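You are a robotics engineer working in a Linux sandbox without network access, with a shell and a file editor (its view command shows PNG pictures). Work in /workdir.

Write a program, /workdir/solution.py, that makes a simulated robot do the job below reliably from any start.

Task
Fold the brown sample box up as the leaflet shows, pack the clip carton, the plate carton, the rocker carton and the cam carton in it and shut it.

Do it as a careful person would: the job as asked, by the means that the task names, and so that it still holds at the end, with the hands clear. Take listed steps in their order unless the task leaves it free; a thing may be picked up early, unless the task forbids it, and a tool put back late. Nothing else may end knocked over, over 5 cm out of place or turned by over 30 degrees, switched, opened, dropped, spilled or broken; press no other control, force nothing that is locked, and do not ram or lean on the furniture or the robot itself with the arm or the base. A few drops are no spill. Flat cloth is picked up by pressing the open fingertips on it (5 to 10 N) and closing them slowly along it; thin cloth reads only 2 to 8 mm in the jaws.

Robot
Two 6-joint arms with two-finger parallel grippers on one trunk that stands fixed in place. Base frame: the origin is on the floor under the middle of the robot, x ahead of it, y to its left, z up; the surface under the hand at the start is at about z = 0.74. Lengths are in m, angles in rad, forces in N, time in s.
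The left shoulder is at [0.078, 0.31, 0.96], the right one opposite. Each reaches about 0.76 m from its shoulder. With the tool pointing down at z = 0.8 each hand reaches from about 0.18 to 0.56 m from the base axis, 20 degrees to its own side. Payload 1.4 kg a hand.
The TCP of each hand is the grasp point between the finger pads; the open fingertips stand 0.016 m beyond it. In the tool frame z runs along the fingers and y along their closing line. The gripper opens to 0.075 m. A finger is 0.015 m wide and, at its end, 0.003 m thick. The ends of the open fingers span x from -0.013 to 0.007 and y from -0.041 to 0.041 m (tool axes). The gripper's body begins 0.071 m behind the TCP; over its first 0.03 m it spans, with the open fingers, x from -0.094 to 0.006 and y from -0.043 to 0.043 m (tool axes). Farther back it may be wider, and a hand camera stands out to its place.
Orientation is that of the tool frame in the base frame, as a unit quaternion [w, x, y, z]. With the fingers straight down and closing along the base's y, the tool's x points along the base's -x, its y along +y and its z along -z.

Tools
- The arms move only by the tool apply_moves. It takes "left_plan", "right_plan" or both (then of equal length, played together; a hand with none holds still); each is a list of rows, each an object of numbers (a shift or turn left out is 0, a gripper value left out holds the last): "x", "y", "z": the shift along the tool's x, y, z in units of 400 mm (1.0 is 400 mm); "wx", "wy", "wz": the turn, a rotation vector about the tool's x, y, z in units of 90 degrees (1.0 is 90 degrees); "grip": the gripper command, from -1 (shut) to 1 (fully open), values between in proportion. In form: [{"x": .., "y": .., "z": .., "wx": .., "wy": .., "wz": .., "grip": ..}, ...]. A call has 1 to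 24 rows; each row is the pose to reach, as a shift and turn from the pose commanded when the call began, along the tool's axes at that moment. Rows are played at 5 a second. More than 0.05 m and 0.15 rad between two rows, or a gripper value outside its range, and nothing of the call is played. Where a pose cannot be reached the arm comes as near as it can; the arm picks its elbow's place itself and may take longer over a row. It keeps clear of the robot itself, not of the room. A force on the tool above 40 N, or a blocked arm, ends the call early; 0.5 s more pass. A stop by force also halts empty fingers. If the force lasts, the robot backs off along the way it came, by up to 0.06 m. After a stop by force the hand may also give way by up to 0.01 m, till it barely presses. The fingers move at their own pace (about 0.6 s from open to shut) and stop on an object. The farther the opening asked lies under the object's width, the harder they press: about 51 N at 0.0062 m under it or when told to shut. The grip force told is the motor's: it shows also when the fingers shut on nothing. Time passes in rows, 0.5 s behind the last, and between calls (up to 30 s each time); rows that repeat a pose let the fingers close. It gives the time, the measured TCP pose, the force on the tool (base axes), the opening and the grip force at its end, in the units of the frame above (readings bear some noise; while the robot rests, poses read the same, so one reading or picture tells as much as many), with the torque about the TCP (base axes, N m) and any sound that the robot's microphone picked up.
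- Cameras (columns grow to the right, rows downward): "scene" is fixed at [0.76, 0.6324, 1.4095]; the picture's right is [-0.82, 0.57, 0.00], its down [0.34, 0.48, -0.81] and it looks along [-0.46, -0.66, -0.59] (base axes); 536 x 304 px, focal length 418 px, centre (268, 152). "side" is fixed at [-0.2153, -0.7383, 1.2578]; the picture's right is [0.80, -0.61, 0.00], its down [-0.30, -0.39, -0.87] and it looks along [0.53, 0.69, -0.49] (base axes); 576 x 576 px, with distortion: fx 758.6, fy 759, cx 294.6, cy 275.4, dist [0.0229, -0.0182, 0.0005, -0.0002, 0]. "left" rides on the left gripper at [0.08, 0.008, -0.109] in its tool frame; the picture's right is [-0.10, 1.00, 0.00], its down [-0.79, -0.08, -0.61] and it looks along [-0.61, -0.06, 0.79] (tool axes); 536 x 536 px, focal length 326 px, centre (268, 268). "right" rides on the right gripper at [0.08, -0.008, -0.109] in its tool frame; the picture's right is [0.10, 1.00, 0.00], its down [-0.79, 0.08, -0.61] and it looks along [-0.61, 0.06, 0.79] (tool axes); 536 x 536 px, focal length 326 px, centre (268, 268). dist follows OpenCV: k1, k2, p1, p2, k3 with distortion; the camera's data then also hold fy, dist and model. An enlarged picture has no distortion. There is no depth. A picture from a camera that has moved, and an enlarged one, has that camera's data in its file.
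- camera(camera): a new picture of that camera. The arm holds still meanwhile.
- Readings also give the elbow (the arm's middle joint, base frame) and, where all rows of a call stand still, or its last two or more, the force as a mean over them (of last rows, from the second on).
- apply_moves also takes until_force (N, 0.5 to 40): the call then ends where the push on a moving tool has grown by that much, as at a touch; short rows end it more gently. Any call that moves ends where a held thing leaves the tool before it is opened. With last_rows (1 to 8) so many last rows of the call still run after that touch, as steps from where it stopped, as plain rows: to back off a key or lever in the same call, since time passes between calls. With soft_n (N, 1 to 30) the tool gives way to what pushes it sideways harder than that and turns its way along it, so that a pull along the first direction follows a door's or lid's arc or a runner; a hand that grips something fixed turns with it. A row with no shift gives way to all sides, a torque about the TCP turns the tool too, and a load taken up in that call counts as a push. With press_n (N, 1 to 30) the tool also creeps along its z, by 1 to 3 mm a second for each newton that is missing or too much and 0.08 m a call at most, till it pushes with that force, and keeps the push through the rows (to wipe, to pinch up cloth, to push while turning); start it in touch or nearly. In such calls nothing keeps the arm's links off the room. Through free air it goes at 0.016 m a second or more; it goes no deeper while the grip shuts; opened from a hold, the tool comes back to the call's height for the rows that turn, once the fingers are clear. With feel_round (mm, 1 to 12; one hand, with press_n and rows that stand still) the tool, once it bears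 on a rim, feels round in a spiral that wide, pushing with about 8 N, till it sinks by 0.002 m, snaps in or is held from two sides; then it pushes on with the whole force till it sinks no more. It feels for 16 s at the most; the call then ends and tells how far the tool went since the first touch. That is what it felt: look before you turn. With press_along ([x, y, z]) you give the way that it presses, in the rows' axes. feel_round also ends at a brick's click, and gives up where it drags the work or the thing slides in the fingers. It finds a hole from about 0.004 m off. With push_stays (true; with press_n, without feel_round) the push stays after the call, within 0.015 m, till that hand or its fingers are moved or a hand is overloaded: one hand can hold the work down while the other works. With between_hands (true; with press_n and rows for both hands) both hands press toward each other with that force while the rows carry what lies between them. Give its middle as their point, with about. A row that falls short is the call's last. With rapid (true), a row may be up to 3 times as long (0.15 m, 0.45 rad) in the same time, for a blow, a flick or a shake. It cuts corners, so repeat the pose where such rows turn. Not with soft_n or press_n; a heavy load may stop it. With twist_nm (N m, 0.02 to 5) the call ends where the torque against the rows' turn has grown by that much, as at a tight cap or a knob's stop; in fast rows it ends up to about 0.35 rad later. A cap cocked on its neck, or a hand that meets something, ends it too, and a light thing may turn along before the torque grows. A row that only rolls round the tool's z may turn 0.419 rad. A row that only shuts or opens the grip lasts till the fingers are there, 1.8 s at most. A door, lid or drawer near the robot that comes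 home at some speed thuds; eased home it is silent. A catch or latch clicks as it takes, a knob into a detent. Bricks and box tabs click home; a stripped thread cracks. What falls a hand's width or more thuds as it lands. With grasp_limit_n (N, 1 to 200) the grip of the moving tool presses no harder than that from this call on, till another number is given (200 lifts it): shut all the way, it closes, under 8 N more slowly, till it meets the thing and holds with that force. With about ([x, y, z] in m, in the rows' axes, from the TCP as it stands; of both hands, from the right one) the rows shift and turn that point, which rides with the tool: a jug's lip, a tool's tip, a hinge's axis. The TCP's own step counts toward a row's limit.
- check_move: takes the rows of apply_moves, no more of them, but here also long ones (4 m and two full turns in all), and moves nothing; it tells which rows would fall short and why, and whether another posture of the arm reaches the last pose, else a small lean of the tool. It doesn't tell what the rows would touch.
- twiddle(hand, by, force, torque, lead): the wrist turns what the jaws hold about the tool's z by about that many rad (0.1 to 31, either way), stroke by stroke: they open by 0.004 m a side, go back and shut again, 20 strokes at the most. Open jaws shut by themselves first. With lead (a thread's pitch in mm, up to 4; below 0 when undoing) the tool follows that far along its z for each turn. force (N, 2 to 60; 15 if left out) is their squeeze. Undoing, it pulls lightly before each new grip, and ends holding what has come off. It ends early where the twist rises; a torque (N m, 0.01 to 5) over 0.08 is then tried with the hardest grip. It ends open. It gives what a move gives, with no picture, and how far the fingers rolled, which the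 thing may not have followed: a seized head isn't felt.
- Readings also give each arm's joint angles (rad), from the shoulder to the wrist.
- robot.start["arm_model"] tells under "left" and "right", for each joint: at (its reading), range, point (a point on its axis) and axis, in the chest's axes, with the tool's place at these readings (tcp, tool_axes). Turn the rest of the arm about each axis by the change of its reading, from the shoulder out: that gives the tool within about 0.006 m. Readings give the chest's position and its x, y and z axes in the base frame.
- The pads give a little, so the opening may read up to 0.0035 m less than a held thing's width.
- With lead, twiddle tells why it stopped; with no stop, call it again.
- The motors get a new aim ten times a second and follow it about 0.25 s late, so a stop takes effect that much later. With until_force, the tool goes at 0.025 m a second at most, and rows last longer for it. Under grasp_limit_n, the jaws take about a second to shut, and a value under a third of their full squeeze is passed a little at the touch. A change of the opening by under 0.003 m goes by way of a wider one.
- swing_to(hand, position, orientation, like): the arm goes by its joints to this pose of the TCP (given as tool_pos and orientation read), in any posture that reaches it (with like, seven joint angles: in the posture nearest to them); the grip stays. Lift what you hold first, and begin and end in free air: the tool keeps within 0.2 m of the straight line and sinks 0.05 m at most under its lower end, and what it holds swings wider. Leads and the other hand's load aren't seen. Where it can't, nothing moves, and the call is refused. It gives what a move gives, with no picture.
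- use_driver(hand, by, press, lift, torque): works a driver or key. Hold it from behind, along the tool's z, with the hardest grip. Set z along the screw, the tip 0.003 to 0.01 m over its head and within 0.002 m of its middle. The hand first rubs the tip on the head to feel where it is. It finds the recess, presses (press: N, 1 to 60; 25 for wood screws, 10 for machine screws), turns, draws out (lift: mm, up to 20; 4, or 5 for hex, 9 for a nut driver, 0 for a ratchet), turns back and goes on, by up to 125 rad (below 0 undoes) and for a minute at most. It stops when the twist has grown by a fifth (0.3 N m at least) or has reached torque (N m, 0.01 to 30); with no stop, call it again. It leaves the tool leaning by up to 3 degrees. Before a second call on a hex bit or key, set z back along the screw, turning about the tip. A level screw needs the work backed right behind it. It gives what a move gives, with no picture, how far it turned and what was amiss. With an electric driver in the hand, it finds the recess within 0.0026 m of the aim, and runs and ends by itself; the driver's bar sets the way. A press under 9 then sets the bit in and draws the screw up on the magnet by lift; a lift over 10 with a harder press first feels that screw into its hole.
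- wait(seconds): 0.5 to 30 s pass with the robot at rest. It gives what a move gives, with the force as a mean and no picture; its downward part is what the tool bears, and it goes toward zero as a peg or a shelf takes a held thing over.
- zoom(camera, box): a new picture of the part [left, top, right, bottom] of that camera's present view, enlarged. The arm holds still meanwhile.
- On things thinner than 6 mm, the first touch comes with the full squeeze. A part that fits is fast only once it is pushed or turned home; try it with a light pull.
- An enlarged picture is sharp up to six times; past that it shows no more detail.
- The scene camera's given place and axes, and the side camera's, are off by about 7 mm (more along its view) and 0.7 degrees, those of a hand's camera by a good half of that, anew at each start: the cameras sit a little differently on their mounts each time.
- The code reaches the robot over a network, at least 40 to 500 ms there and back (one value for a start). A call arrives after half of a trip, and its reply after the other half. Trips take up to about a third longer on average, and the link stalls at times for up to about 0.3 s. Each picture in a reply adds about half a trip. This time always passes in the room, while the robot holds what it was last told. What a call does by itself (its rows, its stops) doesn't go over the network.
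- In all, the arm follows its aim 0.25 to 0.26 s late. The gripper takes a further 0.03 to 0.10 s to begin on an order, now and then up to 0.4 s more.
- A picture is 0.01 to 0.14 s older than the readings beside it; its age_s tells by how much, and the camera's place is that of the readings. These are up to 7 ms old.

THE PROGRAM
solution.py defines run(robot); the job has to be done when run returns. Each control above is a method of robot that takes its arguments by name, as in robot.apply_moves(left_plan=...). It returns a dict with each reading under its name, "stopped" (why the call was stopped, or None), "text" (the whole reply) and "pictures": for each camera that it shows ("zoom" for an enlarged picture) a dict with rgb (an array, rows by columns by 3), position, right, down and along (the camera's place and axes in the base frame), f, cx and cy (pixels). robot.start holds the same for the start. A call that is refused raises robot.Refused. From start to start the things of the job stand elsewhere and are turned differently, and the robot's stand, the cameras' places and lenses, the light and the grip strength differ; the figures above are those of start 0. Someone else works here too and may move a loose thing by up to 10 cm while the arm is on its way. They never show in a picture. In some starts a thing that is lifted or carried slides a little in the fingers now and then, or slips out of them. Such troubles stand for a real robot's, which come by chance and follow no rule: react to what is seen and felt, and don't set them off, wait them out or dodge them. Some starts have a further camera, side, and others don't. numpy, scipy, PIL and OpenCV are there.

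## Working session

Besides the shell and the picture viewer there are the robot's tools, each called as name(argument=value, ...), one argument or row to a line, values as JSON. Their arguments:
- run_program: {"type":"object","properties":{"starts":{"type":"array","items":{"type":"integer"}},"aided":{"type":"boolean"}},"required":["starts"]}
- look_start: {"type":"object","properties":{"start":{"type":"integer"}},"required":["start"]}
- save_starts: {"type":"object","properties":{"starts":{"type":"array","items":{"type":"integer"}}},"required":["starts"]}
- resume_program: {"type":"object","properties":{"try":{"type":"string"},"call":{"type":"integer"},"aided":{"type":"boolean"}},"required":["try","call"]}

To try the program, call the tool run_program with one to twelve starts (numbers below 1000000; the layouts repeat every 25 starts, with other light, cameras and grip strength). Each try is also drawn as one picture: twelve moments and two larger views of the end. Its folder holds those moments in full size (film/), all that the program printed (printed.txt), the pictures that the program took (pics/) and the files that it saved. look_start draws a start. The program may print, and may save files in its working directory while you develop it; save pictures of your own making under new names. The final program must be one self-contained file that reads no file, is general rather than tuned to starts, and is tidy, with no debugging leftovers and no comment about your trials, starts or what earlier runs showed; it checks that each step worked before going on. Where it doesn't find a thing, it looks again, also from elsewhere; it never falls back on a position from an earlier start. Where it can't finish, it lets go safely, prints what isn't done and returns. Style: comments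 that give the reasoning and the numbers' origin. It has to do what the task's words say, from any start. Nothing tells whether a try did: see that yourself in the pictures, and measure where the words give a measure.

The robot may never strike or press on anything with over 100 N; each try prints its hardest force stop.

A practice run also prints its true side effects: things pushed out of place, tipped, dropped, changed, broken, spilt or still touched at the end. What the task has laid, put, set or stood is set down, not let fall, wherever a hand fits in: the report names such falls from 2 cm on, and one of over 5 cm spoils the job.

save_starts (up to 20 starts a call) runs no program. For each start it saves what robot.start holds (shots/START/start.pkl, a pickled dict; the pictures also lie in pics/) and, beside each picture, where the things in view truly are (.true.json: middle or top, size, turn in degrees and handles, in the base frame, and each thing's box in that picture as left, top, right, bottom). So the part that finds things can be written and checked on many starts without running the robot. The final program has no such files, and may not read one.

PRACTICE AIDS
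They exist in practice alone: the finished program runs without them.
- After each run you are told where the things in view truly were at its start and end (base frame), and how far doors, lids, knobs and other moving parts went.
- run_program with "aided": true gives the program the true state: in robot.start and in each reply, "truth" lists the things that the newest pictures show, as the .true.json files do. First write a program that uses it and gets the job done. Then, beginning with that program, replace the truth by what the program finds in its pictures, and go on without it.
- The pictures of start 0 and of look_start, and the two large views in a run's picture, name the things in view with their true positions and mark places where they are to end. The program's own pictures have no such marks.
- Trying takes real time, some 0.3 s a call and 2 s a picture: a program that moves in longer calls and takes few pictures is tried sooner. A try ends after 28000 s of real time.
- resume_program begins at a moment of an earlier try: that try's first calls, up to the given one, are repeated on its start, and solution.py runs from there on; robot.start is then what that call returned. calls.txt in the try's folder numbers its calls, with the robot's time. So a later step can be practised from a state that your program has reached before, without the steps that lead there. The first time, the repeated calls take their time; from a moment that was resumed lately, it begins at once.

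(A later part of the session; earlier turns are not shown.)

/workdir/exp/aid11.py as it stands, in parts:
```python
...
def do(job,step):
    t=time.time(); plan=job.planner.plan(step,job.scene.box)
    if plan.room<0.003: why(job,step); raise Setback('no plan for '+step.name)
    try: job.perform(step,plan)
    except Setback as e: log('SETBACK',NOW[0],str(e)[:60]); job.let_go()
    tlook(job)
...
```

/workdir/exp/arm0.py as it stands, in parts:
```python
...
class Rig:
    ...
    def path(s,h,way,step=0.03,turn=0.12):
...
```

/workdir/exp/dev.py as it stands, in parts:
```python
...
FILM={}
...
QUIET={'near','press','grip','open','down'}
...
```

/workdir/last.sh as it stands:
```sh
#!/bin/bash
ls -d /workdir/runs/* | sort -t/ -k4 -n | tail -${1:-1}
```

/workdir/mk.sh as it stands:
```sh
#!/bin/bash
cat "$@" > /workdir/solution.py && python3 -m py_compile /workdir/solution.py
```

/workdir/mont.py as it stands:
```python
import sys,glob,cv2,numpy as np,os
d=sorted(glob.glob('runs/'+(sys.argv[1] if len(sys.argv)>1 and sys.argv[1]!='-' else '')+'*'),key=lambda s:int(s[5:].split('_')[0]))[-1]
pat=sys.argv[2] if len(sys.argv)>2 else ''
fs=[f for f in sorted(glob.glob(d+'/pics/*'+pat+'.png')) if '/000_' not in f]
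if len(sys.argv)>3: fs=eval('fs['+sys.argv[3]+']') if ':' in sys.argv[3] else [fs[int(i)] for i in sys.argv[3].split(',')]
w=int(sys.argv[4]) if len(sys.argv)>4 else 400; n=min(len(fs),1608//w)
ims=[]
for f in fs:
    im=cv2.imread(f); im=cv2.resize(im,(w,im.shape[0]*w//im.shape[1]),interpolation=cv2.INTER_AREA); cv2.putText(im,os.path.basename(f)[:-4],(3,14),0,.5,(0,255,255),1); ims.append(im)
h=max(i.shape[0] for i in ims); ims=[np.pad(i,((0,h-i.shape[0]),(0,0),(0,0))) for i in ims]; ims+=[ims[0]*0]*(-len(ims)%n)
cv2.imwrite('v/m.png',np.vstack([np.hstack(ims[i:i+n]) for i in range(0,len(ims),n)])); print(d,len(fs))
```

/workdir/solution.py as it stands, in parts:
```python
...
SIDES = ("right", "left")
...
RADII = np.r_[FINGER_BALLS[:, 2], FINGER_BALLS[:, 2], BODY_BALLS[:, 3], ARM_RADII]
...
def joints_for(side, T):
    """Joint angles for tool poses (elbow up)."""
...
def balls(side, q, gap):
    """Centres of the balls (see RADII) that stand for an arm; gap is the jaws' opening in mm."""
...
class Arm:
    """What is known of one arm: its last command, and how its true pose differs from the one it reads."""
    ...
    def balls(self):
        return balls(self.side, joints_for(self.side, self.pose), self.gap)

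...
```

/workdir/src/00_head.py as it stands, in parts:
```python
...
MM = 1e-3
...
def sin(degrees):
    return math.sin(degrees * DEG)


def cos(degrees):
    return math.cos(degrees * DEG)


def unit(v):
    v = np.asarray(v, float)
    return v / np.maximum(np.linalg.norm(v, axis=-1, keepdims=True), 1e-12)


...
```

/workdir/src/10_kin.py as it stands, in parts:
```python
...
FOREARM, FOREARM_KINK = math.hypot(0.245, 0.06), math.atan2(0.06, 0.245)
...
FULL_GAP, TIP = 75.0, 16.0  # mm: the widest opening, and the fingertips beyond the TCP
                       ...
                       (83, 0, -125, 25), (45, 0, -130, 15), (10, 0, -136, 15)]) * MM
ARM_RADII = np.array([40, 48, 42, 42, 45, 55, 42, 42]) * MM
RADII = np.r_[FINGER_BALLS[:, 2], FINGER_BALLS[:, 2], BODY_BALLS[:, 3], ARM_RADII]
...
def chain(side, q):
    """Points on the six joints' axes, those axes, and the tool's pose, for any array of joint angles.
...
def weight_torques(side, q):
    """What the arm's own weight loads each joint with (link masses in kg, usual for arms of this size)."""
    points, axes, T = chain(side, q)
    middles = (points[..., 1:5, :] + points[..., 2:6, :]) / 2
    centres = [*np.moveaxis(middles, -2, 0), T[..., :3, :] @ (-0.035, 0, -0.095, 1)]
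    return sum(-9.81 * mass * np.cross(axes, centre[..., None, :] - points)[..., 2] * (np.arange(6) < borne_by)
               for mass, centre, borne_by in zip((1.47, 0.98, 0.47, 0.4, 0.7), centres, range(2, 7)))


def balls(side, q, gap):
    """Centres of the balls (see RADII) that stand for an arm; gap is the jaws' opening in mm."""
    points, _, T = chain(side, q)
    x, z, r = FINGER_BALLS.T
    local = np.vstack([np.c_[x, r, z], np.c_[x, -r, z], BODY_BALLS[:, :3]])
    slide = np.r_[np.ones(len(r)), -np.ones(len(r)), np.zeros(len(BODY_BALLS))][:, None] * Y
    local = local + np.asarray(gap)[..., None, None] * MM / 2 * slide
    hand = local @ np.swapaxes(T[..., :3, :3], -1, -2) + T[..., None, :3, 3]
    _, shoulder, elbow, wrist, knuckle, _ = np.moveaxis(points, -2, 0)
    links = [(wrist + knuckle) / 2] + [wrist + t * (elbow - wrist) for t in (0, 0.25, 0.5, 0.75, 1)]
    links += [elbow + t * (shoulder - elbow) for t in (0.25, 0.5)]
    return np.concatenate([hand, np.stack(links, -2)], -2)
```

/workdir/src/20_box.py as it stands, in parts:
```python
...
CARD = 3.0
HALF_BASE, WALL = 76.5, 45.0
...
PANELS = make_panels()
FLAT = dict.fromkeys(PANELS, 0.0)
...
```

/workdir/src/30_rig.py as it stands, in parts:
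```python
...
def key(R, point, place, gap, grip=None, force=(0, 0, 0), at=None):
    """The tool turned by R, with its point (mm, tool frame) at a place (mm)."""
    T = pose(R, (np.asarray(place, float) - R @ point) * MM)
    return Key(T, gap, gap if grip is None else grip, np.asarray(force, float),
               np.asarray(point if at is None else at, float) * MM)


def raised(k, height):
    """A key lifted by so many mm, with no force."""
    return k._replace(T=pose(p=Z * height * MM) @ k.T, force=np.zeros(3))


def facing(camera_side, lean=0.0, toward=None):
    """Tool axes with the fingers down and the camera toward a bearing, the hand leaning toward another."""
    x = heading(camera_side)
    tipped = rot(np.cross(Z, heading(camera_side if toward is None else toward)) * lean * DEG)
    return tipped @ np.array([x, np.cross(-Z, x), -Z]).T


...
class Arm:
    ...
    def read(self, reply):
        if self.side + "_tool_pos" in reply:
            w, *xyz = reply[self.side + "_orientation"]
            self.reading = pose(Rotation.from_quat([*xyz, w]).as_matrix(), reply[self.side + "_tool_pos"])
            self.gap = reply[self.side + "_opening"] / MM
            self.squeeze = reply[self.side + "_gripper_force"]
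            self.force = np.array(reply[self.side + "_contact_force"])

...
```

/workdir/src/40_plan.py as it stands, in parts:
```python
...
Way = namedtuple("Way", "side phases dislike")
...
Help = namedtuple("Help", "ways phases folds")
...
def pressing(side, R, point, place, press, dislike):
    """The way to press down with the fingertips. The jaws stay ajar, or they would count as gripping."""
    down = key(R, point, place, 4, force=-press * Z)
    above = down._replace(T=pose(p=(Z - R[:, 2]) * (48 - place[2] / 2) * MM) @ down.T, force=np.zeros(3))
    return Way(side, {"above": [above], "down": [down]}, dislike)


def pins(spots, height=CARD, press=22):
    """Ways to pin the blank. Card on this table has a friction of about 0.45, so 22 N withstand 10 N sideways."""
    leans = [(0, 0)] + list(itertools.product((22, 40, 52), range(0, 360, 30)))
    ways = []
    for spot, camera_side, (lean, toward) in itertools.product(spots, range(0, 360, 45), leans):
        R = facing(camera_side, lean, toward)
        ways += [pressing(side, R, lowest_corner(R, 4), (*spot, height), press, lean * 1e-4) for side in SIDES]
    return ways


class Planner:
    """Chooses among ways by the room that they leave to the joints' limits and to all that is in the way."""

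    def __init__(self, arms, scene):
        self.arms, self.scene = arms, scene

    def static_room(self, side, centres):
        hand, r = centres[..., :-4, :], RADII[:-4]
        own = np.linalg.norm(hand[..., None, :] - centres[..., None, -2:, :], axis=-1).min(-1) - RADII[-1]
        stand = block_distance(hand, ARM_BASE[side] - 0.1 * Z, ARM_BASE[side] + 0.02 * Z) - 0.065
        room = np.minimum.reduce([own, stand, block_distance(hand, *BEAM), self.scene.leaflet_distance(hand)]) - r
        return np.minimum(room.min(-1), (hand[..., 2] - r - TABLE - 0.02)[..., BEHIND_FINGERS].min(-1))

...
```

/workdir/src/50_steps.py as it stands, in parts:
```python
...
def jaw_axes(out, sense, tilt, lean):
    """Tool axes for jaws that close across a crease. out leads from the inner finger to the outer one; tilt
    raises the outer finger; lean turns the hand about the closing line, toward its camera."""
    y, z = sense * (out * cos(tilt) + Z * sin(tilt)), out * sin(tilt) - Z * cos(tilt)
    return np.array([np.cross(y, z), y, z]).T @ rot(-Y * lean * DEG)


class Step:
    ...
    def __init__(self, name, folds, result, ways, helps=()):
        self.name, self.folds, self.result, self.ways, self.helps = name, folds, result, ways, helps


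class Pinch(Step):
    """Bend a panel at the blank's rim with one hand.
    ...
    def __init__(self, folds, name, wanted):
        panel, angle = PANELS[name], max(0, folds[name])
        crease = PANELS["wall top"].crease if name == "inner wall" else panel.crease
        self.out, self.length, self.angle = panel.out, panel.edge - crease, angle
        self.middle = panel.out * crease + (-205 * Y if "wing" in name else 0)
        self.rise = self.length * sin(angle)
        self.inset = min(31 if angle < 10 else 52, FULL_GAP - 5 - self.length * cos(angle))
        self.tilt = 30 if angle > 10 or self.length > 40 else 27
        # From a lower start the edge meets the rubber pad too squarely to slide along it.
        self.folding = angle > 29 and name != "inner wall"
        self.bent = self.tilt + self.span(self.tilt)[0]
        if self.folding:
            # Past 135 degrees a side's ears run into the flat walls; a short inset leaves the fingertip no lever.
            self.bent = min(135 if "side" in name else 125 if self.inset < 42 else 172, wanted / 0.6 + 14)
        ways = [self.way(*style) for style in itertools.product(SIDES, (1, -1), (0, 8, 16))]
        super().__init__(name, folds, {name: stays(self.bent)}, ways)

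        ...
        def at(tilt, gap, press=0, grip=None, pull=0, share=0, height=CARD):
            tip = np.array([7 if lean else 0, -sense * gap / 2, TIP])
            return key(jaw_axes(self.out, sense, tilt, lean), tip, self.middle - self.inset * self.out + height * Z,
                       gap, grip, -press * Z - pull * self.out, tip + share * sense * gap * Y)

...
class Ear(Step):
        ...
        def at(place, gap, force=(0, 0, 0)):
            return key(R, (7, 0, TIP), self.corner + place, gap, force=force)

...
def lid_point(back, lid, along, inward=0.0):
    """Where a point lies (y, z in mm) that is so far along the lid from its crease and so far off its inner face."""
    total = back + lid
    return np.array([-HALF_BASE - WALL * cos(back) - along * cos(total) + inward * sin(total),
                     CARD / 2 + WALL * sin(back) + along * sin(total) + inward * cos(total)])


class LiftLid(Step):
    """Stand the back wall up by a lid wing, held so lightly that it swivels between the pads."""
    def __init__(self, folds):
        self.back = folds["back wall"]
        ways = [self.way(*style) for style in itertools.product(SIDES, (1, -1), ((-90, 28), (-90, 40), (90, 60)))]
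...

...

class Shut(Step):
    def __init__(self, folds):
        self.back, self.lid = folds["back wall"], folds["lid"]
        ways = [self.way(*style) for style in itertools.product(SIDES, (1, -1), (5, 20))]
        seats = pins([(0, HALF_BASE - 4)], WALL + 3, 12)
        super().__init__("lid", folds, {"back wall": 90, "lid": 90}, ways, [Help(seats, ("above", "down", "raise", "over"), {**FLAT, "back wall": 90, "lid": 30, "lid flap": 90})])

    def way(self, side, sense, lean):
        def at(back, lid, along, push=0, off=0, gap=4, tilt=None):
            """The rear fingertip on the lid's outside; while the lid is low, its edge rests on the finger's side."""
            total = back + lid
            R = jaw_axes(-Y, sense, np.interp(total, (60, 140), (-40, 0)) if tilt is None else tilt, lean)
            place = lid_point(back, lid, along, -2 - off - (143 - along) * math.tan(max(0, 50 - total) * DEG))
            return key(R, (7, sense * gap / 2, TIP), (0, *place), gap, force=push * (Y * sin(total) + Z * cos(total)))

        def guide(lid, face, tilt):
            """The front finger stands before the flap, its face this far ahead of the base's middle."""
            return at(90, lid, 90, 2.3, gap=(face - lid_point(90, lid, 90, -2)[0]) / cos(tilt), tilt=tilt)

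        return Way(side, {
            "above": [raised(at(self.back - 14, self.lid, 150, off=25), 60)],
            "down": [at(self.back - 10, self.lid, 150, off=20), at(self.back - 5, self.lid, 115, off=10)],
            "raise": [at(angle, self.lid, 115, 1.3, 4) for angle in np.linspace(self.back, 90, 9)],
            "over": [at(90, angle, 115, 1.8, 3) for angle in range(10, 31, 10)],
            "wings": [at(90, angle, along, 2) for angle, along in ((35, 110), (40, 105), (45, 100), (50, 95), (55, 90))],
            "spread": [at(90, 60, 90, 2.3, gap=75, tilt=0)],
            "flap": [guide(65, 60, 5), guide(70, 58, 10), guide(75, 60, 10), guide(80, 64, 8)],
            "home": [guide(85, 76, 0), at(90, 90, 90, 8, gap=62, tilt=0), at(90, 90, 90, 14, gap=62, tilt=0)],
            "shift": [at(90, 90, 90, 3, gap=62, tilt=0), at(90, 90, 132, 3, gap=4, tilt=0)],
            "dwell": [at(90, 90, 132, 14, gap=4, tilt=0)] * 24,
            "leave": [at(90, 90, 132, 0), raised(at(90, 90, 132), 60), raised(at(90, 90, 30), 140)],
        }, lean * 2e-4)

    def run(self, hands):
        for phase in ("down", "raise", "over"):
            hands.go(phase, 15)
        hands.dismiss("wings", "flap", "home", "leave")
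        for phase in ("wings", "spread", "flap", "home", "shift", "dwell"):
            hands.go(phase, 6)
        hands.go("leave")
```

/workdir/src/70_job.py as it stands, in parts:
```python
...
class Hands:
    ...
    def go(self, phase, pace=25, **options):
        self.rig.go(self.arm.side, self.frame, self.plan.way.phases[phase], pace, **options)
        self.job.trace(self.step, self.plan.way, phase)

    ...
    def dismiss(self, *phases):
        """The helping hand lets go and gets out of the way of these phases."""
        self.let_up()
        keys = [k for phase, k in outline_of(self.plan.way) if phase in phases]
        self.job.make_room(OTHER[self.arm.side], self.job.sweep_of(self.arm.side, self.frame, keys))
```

```bash
cd /workdir && cat $(./last.sh)/log.txt | cut -c1-200; python3 mont.py - zoom
```

```text
  look [ 0.374 -0.12 ] -3 10 {lid flap: 86, Llid wing: 85, Rlid wing: 86, Lback ear: 84, Rback ear: 90, Lside: 89, Rside: 89, wall top: 77}
634s LiftLid back wall room 18 Rcam -90 lean 0>-180 x72 | Lcam 43 lean 22>90 x-69
   down: err [ 1. -2.  4.] gap 45/45 sq 0 F [-0.  0.  0.] box [0. 0. 2.] 0 0 {Rfront ear: 90, inner wall: 102, front wall: 90}
   grip: err [-0. -0.  1.] gap 3/3 sq 13 F [-1. -0.  0.] box [0. 0. 2.] 0 0 {Llid wing: 90}
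   lift: err [13. -2. 10.] gap 3/3 sq 8 F [ 1. -3.  3.] box [ 6. 12. 25.] 6 18 {lid: 56, Llid wing: 88, back wall: 17}
   lower: err [-1. 14. -5.] gap 3/3 sq 10 F [ 2.  4. -1.] box [-1.  1.  7.] 0 5 {lid: 31, back wall: 5}
   open: err [ 0.  2. -3.] gap 45/45 sq 0 F [ 1.  0. -0.] box [-1. -0.  2.] 0 0 {lid: 24, Llid wing: 85, back wall: 2}
   leave: err [-2.  1. -3.] gap 45/45 sq 0 F [ 1.  1. -2.] box [-1. -0.  2.] 0 0 {Lfront ear: 90}
  look [ 0.373 -0.12 ] -3 11 {}
669s Shut lid room 18 Rcam 177 lean 40>-98 x6 | Lcam 180 lean 22>90 x0
   down: err [-2. -1. -2.] gap 3/4 sq 0 F [ 1. -1.  0.] box [0. 0. 1.] 0 0 {}
   raise: err [ -1. -16.  11.] gap 3/4 sq 0 F [-3. -6.  7.] box [-0.  2. 19.] 0 14 {lid: 90}
   over: err [ -1. -23.  17.] gap 2/4 sq 0 F [ -3. -10.  11.] box [-0.  2. 19.] 0 14 {}
   wings: err [3. 6. 1.] gap 3/4 sq 0 F [0. 0. 1.] box [ -9. 164.   1.] 6 0 {lid: 46, back wall: 5}
   spread: err [ 2.  7. -4.] gap 75/75 sq 0 F [-2. -2.  1.] box [ -9. 164.   1.] 5 0 {lid: 44}
   flap: err [ 0.  3. -4.] gap 53/53 sq 0 F [-4. -3.  1.] box [ -9. 164.   1.] 5 0 {}
   home: err [ -4.  -3. -25.] gap 63/62 sq 0 F [0. 0. 1.] box [-10. 164.   6.] 6 3 {lid: 32, Llid wing: 82}
   shift: err [-1. -3. -5.] gap 30/4 sq 0 F [ 1.  0. -1.] box [-10. 163.   1.] 6 0 {back wall: 3}
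   dwell: err [ -8. -14. -32.] gap 4/4 sq 0 F [-1.  0.  1.] box [-10. 163.   1.] 6 0 {}
   leave: err [ 1.  0. -3.] gap 4/4 sq 0 F [-3. -1. -2.] box [-10. 163.   1.] 6 0 {}
  look [0.372 0.043] 3 10 {}
runs/043_start11 17
```

View /workdir/v/m.png

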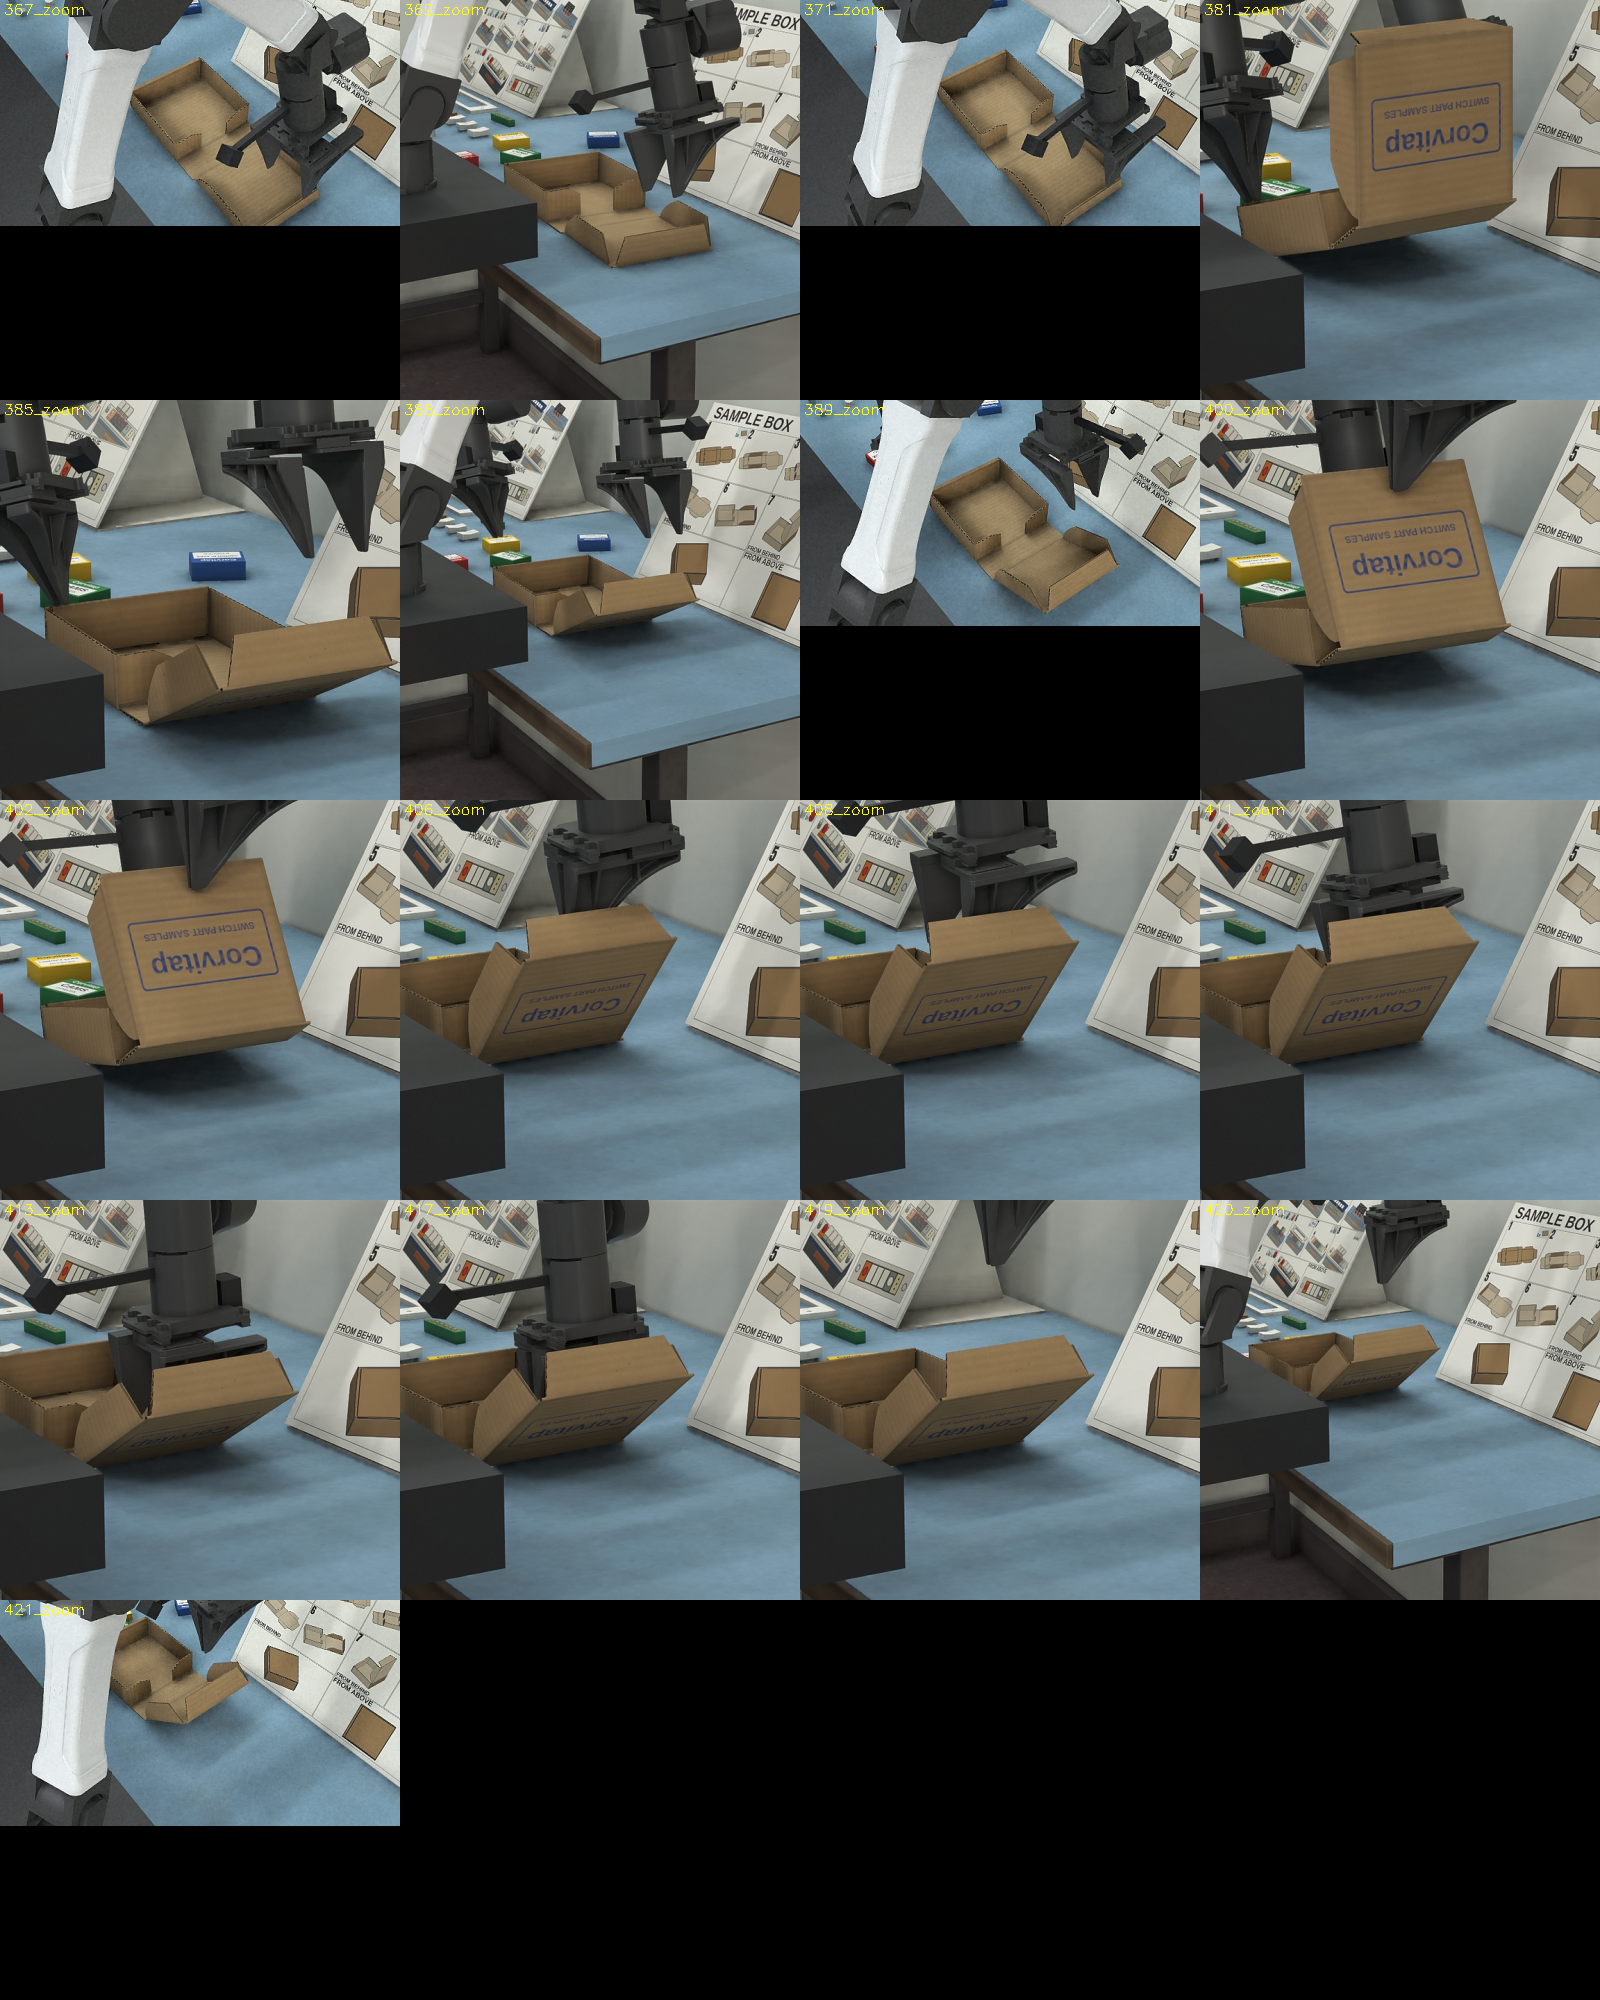

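```bash
cd /workdir && python3 - <<'E'
s=open('/workdir/src/50_steps.py').read()
s=s.replace('''        holds = pins([(x, HALF_BASE - 4) for x in (-66, 0, 66)], WALL + 3, 12)
        super().__init__("back wall", folds, {"back wall": 35}, ways, [Help(holds, None, FLAT)])''','''        super().__init__("back wall", folds, {"back wall": 35}, ways, [Help(pins([(-40, 25), (0, 25), (40, 25)]), None, folds)])''')
s=s.replace('''        seats = pins([(0, HALF_BASE - 4)], WALL + 3, 12)
''','''        seats = pins([(-35, 30), (35, 30)])
''').replace('{**FLAT, "back wall": 90, "lid": 30, "lid flap": 90}','{**folds, "back wall": 90, "lid": 20}').replace('("above", "down", "raise", "over"), {','("above", "down", "raise", "over", "spread"), {')
a=s.index('            "over": [at(90, angle, 115'); b=s.index('            "flap": [guide')
s=s[:a]+'''            "over": [at(90, angle, 120, 1.8, 3) for angle in (10, 20)],
            "spread": [at(90, 20, 120, 1.8, 3, gap=54, tilt=-15)],
            "wings": [at(90, angle, along, 2, gap=gap, tilt=tilt)._replace(force=-2.5 * Z)
                      for angle, along, gap, tilt in ((30, 115, 48, -10), (40, 110, 50, -5), (50, 100, 56, 0), (60, 92, 60, 3))],
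'''+s[b:]
s=s.replace('''("down", "raise", "over"):
            hands.go(phase, 15)''','''("down", "raise", "over", "spread"):
            hands.go(phase, 15)''').replace('("wings", "spread", "flap", "home", "shift"','("wings", "flap", "home", "shift"')
s=s.replace("125 if self.inset < 42 else 172","125 if self.inset < 42 else 178")
open('/workdir/src/50_steps.py','w').write(s)
E
cat > exp/e12.py <<'E'
def main(job):
    f=job.scene.folds; f.update({n:90 for n in PANELS if n not in('lid','base','back wall')})
    do(job,Pinch(dict(f),'lid flap',110))
    QUIET.clear()
    do(job,LiftLid(dict(f)))
    for p in ('raise','wings','spread','flap','home','dwell','leave'): FILM[p]=('side',(0,-20,70),0.3)
    do(job,Shut(dict(f)))
E
./mk.sh src/*.py exp/dev.py exp/aid11.py exp/e12.py &&  python3 mock.py 11 "{}" "(0.374,-0.12,-3)"
```

```text
0s Pinch lid flap room 27 Rcam 180 lean 8>-180 x5 |
19s LiftLid back wall room 18 Rcam -90 lean 0>-180 x72 | Lcam 88 lean 22>150 x-3
48s Shut lid room 8 Rcam 177 lean 40>-98 x6 | Lcam -178 lean 22>150 x-34
cpu 0.5833895206451416
```

resume_program(
  try="042_start11",
  call=317,
  aided=true,
)

```text
start 11: the program ran to its end; ended at 721 s after 49 calls; force stops 0; side effects: sample box is still touched; sample box lid is still touched; picture: runs/044_start11/film.png
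truly, at the start (base frame, m): brown sample box middle [0.326, -0.135, 0.741], turned 179.0 degrees; clip carton middle [0.424, 0.205, 0.75], turned -6.0 degrees; brown sample box inside top [0.326, -0.136, 0.743], turned 179.0 degrees; plate carton middle [0.568, 0.138, 0.75], turned 155.0 degrees; rocker carton middle [0.296, 0.133, 0.75], turned -175.0 degrees; cam carton middle [0.393, 0.101, 0.75], turned -72.0 degrees; brown sample box right front ear middle [0.228, -0.032, 0.741], turned to -0.0 degrees (shut 90.0, open 0.0); rocker middle [0.405, 0.303, 0.747], turned -84.0 degrees; brown sample box front wall middle [0.327, -0.035, 0.741], turned to -0.0 degrees (shut 90.0, open 0.0); brown sample box wall top middle [0.328, -0.01, 0.741], turned to -0.0 degrees (shut 90.0, open 0.0); dimmer knob middle [0.33, 0.35, 0.747], turned -90.0 degrees; brown sample box right side middle [0.227, -0.134, 0.741], turned to 0.0 degrees (shut 90.0, open 0.0); brown sample box inner wall middle [0.328, 0.016, 0.741], turned to 0.0 degrees (shut 90.0, open 0.0); rocker middle [0.405, 0.359, 0.747], turned -94.0 degrees; lamp lens middle [0.33, 0.41, 0.746], turned -90.0 degrees; rocker middle [0.405, 0.415, 0.747], turned -87.0 degrees
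truly, at the end (base frame, m): brown sample box middle [0.375, -0.12, 0.741], turned 178.0 degrees; clip carton middle [0.424, 0.205, 0.75], turned -6.0 degrees; plate carton middle [0.568, 0.138, 0.75], turned 155.0 degrees; rocker carton middle [0.296, 0.133, 0.75], turned -175.0 degrees; cam carton middle [0.393, 0.101, 0.75], turned -72.0 degrees; brown sample box right side middle [0.298, -0.117, 0.764], turned to 88.5 degrees (shut 90.0, open 0.0); brown sample box inner wall middle [0.378, -0.051, 0.766], turned to 101.6 degrees (shut 90.0, open 0.0); brown sample box lid flap middle [0.376, -0.117, 0.905], turned to 95.0 degrees (shut 90.0, open 0.0); brown sample box front wall middle [0.378, -0.044, 0.764], turned to 89.5 degrees (shut 90.0, open 0.0); brown sample box wall top middle [0.378, -0.047, 0.787], turned to 77.3 degrees (shut 90.0, open 0.0); brown sample box lid middle [0.374, -0.164, 0.851], turned to 25.9 degrees (shut 90.0, open 0.0); brown sample box left lid wing middle [0.448, -0.151, 0.846], turned to 85.1 degrees (shut 90.0, open 0.0); brown sample box right back ear middle [0.321, -0.191, 0.765], turned to 90.1 degrees (shut 90.0, open 0.0); brown sample box right lid wing middle [0.301, -0.145, 0.846], turned to 86.4 degrees (shut 90.0, open 0.0); brown sample box back wall middle [0.372, -0.197, 0.764], turned to 90.6 degrees (shut 90.0, open 0.0); brown sample box left side middle [0.452, -0.123, 0.764], turned to 88.5 degrees (shut 90.0, open 0.0)
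truly, parts that move: brown sample box right front ear turns from 90 (shut) to 0 (open) degrees: -0 at the start, -0 to -0 on the way, -0 at the end; brown sample box front wall turns from 90 (shut) to 0 (open) degrees: -0 at the start, -0 to 89.5 on the way, 89.5 at the end; brown sample box wall top turns from 90 (shut) to 0 (open) degrees: -0 at the start, -0 to 77.4 on the way, 77.3 at the end; brown sample box right side turns from 90 (shut) to 0 (open) degrees: 0 at the start, 0 to 88.6 on the way, 88.5 at the end; brown sample box inner wall turns from 90 (shut) to 0 (open) degrees: 0 at the start, 0 to 101.6 on the way, 101.6 at the end; brown sample box lid flap turns from 90 (shut) to 0 (open) degrees: 85.6 at the start, 85.6 to 148.4 on the way, 95 at the end; brown sample box lid turns from 90 (shut) to 0 (open) degrees: 0 at the start, -1.4 to 26.2 on the way, 25.9 at the end; brown sample box left lid wing turns from 90 (shut) to 0 (open) degrees: 85.1 at the start, 85.1 to 90 on the way, 85.1 at the end
```

```bash
cd /workdir && cat $(./last.sh)/log.txt | cut -c1-200; cat > mont.py <<'E'
import sys,glob,cv2,numpy as np,os
d=sorted(glob.glob('runs/'+(sys.argv[1] if len(sys.argv)>1 and sys.argv[1]!='-' else '')+'*'),key=lambda s:int(s[5:].split('_')[0]))[-1]
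pat=sys.argv[2] if len(sys.argv)>2 else ''
fs=[f for f in sorted(glob.glob(d+'/pics/*'+pat.replace('sq','zoom')+'.png')) if '/000_' not in f]
if pat=='sq': fs=[f for f in fs if (lambda s:abs(s[0]-s[1])<20)(cv2.imread(f).shape)]
fs=(eval('fs['+sys.argv[3]+']') if ':' in sys.argv[3] else [fs[int(i)] for i in sys.argv[3].split(',')]) if len(sys.argv)>3 else fs[-8:]
w=int(sys.argv[4]) if len(sys.argv)>4 else 330; n=min(len(fs),1340//w)
ims=[]
for f in fs:
    im=cv2.imread(f); im=cv2.resize(im,(w,im.shape[0]*w//im.shape[1]),interpolation=cv2.INTER_AREA); cv2.putText(im,os.path.basename(f)[:-4],(3,14),0,.5,(0,255,255),1); ims.append(im)
h=max(i.shape[0] for i in ims); ims=[np.pad(i,((0,h-i.shape[0]),(0,0),(0,0))) for i in ims]; ims+=[ims[0]*0]*(-len(ims)%n)
cv2.imwrite('v/m.png',np.vstack([np.hstack(ims[i:i+n]) for i in range(0,len(ims),n)])); print(d,len(fs))
E
python3 mont.py - sq
```

```text
  look [ 0.374 -0.12 ] -3 10 {lid flap: 86, Llid wing: 85, Rlid wing: 86, Lback ear: 84, Rback ear: 90, Lside: 89, Rside: 89, wall top: 77}
634s Pinch lid flap room 27 Rcam 180 lean 8>-180 x5 |
   lift: err [ 0.  7. -3.] gap 30/45 sq 0 F [-2.  0. 22.] box [ 0. -1.  1.] 0 0 {lid flap: 148}
   fold: err [1. 6. 0.] gap 50/50 sq 0 F [ 0.  2. 22.] box [ 0. -1.  2.] 0 0 {lid flap: 119}
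   leave: err [-2. -0. -3.] gap 75/75 sq 0 F [ 2.  1. -2.] box [ 0. -1.  2.] 0 0 {lid flap: 95}
  look [ 0.374 -0.121] -3 10 {}
653s LiftLid back wall room 18 Rcam -90 lean 0>-180 x72 | Lcam 88 lean 22>150 x-3
   down: err [ 1. -2.  3.] gap 45/45 sq 0 F [2. 0. 1.] box [0. 0. 1.] 0 0 {inner wall: 102, front wall: 90}
   grip: err [-1. -1.  1.] gap 2/3 sq 28 F [ 0. -0.  0.] box [0. 0. 1.] 0 0 {Llid wing: 89}
  NOTE the Lforearm leant on something, up to 5 N
   lift: err [  1. -17.   1.] gap 3/3 sq 11 F [ -1. -10.  -1.] box [1. 0. 1.] 1 0 {back wall: 80, Lback ear: 89}
  NOTE the Lforearm leant on something, up to 4 N
   lower: err [2. 6. 3.] gap 3/3 sq 11 F [4. 1. 2.] box [1. 0. 1.] 1 0 {lid: 10, Lback ear: 85}
   open: err [2. 6. 3.] gap 45/45 sq 0 F [ 1.  1. -0.] box [1. 0. 1.] 1 0 {lid: -1, Llid wing: 85}
   leave: err [-1.  2. -4.] gap 45/45 sq 0 F [ 4.  0. -0.] box [1. 0. 1.] 1 0 {}
  look [ 0.375 -0.121] -2 11 {back wall: 32, Lfront ear: 90}
692s Shut lid room 8 Rcam 177 lean 40>-98 x6 | Lcam -178 lean 22>150 x-34
   down: err [-1. -2. -1.] gap 5/4 sq 0 F [ 2. -1. -1.] box [0. 0. 1.] 0 0 {}
   raise: err [-1.  2. -2.] gap 5/4 sq 0 F [-3. -1. -1.] box [0. 0. 1.] 0 0 {lid: 7, back wall: 85}
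   over: err [-0.  1. -0.] gap 5/4 sq 0 F [-3. -2. -1.] box [0. 0. 1.] 0 0 {lid: 20, back wall: 91}
  NOTE the Lforearm leant on something, up to 14 N
   spread: err [  5. -29.  -4.] gap 53/54 sq 0 F [-0. -9. -0.] box [0. 0. 1.] 0 0 {lid: 26}
  NOTE Lhand out of reach, approached as far as the arm can: row 2 (row 2: the arm would meet the other arm; short by 0.011 m and 0.035 rad)
  NOTE the Lforearm leant on something, up to 7 N
SETBACK 716.3 the Lhand fell short
  NOTE the Lforearm leant on something, up to 7 N
  NOTE the Lforearm leant on something, up to 12 N
  NOTE Lhand out of reach, approached as far as the arm can: row 1 (row 1: the arm would meet the other arm; short by 0.011 m and 0.0 rad)
  NOTE the Lforearm leant on something, up to 8 N
  NOTE Lhand out of reach, approached as far as the arm can: row 1 (row 1: the arm would meet the other arm; short by 0.012 m and 0.0 rad)
  NOTE the Lforearm leant on something, up to 8 N
  NOTE Lhand out of reach, approached as far as the arm can: row 1 (row 1: the arm would meet the other arm; short by 0.012 m and 0.0 rad)
  NOTE the Lforearm leant on something, up to 8 N
  look [ 0.375 -0.12 ] -2 10 {}
runs/044_start11 6
```

View /workdir/v/m.png

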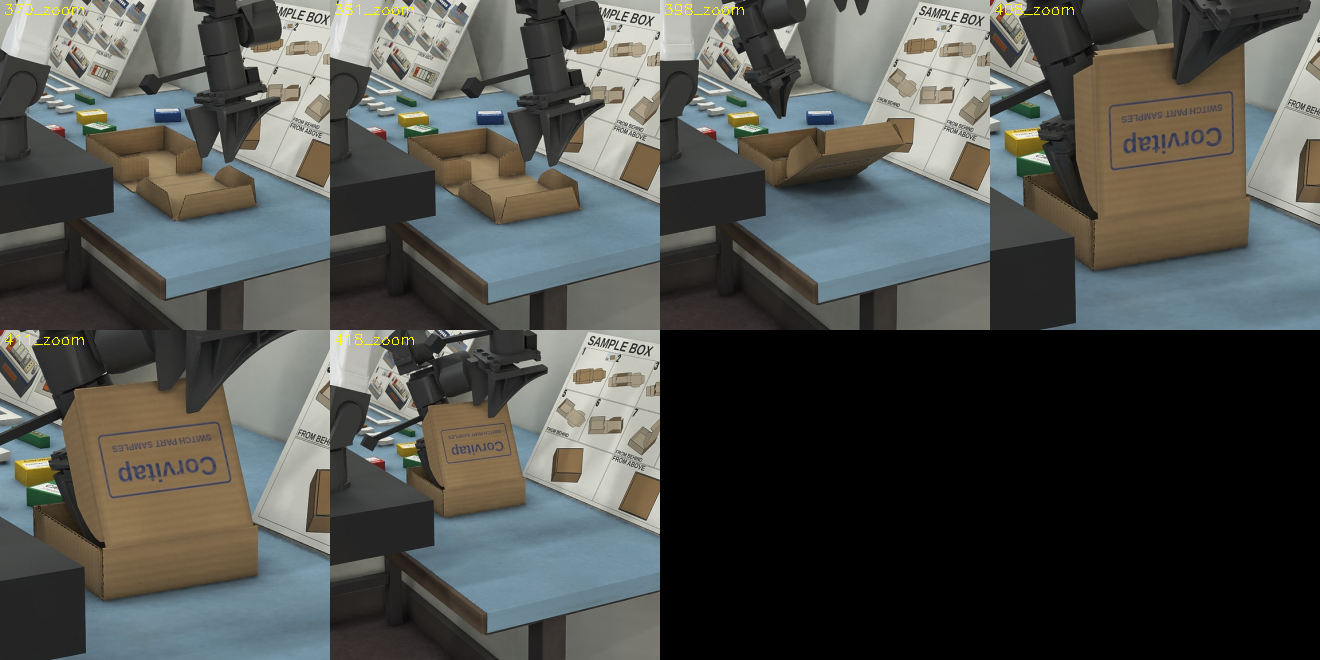

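```bash
cd /workdir && cat > /tmp/c.py <<'E'
import pickle,glob
import os; os.chdir('/tmp/mock')
exec(open('/workdir/solution.py').read())
ims=[]
def draw(pic,reads,s=2):
    im=cv2.resize(pic['rgb'][...,::-1].copy(),None,fx=s,fy=s,interpolation=cv2.INTER_CUBIC); im=(255*(im/255.)**.6).astype(np.uint8)
    R=np.array([pic['right'],pic['down'],pic['along']]); cs=[]
    for h,(T,g) in reads.items():
        d=(balls(h,joints_for(h,T),g)-pic['position'])@R.T
        for p,r in list(zip(d,RADII))[32:]:
            if p[2]>.05: cv2.circle(im,(int(s*(pic['cx']+pic['f']*p[0]/p[2])),int(s*(pic['cy']+pic['f']*p[1]/p[2]))),int(s*pic['f']*r/p[2]),(0,255,0),1)
        p=d[-8]; cs.append((s*(pic['cx']+pic['f']*p[0]/p[2]),s*(pic['cy']+pic['f']*p[1]/p[2]),s*pic['f']*.2/p[2]))
    return im,cs
for st in range(25):
    S=pickle.load(open(f'/workdir/shots/{st}/start.pkl','rb'))
    for cam in('side','scene'):
      if cam in S['pictures']:
        im,cs=draw(S['pictures'][cam],{h:(Arm(h,S).reading,75) for h in SIDES},3)
        for u,v,r in cs:
            if u>r*.6 and v>r*.7 and u+r*.6<im.shape[1] and v+r*.7<im.shape[0]: ims.append((r,cv2.resize(cv2.getRectSubPix(im,(int(2*r),int(2*r)),(u,v)),(400,400),interpolation=cv2.INTER_AREA)))
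ims=[i for r,i in sorted(ims,key=lambda t:-t[0])][:6]; print(len(ims))
cv2.imwrite('/workdir/v/m.png',np.vstack([np.hstack(ims[:3]),np.hstack(ims[3:6])]))
E
python3 /tmp/c.py
```

```text
6
```

View /workdir/v/m.png

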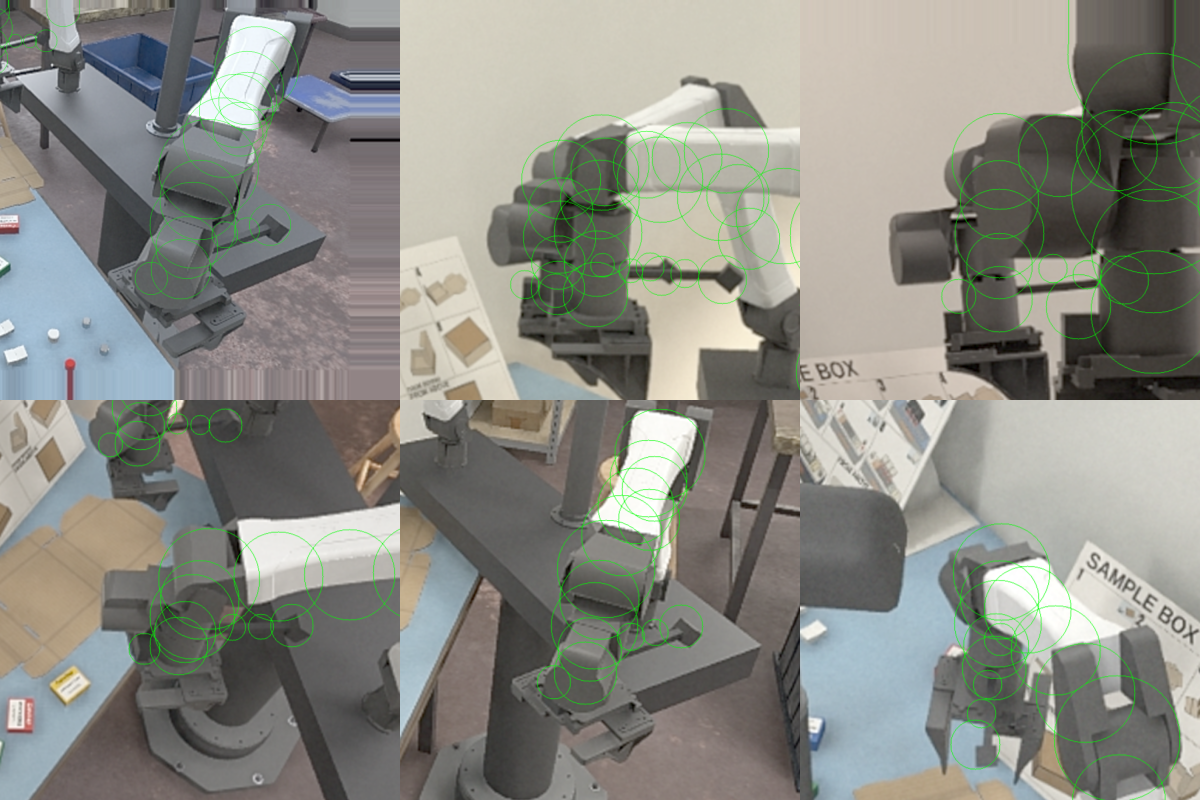

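```bash
cd /workdir && python3 - <<'E'
s=open('/workdir/src/10_kin.py').read()
s=s.replace('ARM_RADII = np.array([40, 48, 42, 42, 45, 55, 42, 42]) * MM','''# The wrist with its outstanding motor, the forearm, the elbow and the upper arm.
ARM_RADII = np.array([42, 42, 50, 42, 40, 42, 48, 55, 42, 42]) * MM''')
s=s.replace("    points, _, T = chain(side, q)\n    x, z, r","    points, axes, T = chain(side, q)\n    x, z, r")
a=s.index('    links = [(wrist + knuckle)'); b=s.index('    return np.concatenate([hand')
s=s[:a]+'''    straight = unit(elbow - wrist)
    forearm = math.cos(FOREARM_KINK) * straight + math.sin(FOREARM_KINK) * np.cross(axes[..., 1, :], straight)
    links = [knuckle - 0.072 * axes[..., 4, :], (wrist + knuckle) / 2 - 0.01 * axes[..., 4, :]]
    links += [wrist + length * forearm for length in (0, 0.055, 0.11, 0.16, 0.21)]
    links += [elbow + t * (shoulder - elbow) for t in (0, 0.25, 0.5)]
'''+s[b:]
open('/workdir/src/10_kin.py','w').write(s)
s=open('/workdir/src/40_plan.py').read()
s=s.replace('centres[..., :-4, :], RADII[:-4]','centres[..., :-5, :], RADII[:-5]')
s=s.replace('''class Planner:''','''def side_pins(y):
    """Ways to hold the tray down by a side's top edge, the fingertips' long side across it."""
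    styles = itertools.product(SIDES, (1, -1), (-30, 0, 30, 150, 180, 210), (15, 30, 45), (30, 60, 90, 120, 150))
    return [pressing(side, facing(camera_side, lean, toward), (0, 0, TIP), (s * HALF_BASE, y, WALL + 2), 15, lean * 1e-4)
            for side, s, camera_side, lean, toward in styles]


class Planner:''').replace('def pins(spots, height=CARD, press=22):','def pins(spots):').replace('(*spot, height), press,','(*spot, CARD), 22,')
open('/workdir/src/40_plan.py','w').write(s)
s=open('/workdir/src/50_steps.py').read()
s=s.replace('Help(pins([(-40, 25), (0, 25), (40, 25)]), None, folds)','Help(side_pins(25), None, FLAT)')
a=s.index('class Shut')
s=s[:a]+'''class Shut(Step):
    def __init__(self, folds):
        self.back, self.lid = folds["back wall"], folds["lid"]
        ways = [self.way(*style) for style in itertools.product(SIDES, (1, -1), (5, 20))]
        upright = {**FLAT, "back wall": 90, "lid": 25, "lid flap": 90, "left lid wing": 90, "right lid wing": 90}
        super().__init__("lid", folds, {"back wall": 90, "lid": 90}, ways, [Help(side_pins(30), ("above", "down", "raise", "over"), upright)])

    def way(self, side, sense, lean):
        def cage(back, lid, push, depth=25, off=2, gap=50):
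            """The lid's end with its flap loosely between the jaws, its edge on the rear finger's pad."""
            total = back + lid
            R = jaw_axes(-Y, sense, np.clip(total - 105, -40, 0), lean)
            return key(R, (0, sense * (gap / 2 - off), TIP - depth), (0, *lid_point(back, lid, 143)), gap,
                       force=push * (Y * sin(total) + Z * cos(total)))

        def on_top(lid, along, press, gap, tilt=0):
            """The rear fingertip on the lid."""
            return key(jaw_axes(-Y, sense, tilt, lean), (7, sense * gap / 2, TIP), (0, *lid_point(90, lid, along, -2)), gap,
                       force=-press * Z)

        def guide(lid, face, tilt):
            """The front finger stands before the flap, its face this far ahead of the base's middle."""
            return on_top(lid, 90, 2.3, (face - lid_point(90, lid, 90, -2)[0]) / cos(tilt), tilt)

        return Way(side, {
            "above": [raised(cage(self.back, self.lid, 0, -35, 15, FULL_GAP), 25)],
            "down": [cage(self.back, self.lid, 0, -15, 15, FULL_GAP), cage(self.back, self.lid, 0, 25, 15, FULL_GAP)],
            "raise": [cage(angle, self.lid, 1.3, gap=60) for angle in np.linspace(self.back, 90, 9)],
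            "over": [cage(90, 10, 1.8), cage(90, 18, 1.8), cage(90, 25, 1.8, off=6)],
            "wings": [on_top(*numbers) for numbers in ((30, 115, 3, 46), (40, 110, 3, 50), (50, 100, 2.5, 56), (60, 92, 2.5, 60, 3))],
            "flap": [guide(65, 60, 5), guide(70, 58, 10), guide(75, 60, 10), guide(80, 64, 8)],
            "home": [guide(85, 76, 0), on_top(90, 90, 8, 62), on_top(90, 90, 14, 62)],
            "shift": [on_top(90, 90, 3, 62), on_top(90, 132, 3, 4)],
            "dwell": [on_top(90, 132, 14, 4)] * 24,
            "leave": [on_top(90, 132, 0, 4), raised(on_top(90, 132, 0, 4), 60), raised(on_top(90, 30, 0, 4), 140)],
        }, lean * 2e-4)

    def run(self, hands):
        for phase in ("down", "raise", "over"):
            hands.go(phase, 15)
        hands.dismiss("wings", "flap", "home", "leave")
        for phase in ("wings", "flap", "home", "shift", "dwell"):
            hands.go(phase, 6)
        hands.go("leave")


'''
open('/workdir/src/50_steps.py','w').write(s)
E
sed -i "s/'raise','wings','spread'/'down','over','wings'/" exp/e12.py; ./mk.sh src/*.py exp/dev.py exp/aid11.py exp/e12.py &&  python3 mock.py 11 "{}" "(0.374,-0.12,-3)"
```

```text
0s Pinch lid flap room 27 Rcam 180 lean 8>-180 x5 |
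19s LiftLid back wall room 27 Rcam -90 lean 0>-180 x-72 | Lcam 158 lean 45>90 x76
45s Shut lid room 35 Rcam 177 lean 40>-98 x-3 | Lcam 158 lean 45>90 x76
cpu 0.6021628379821777
```

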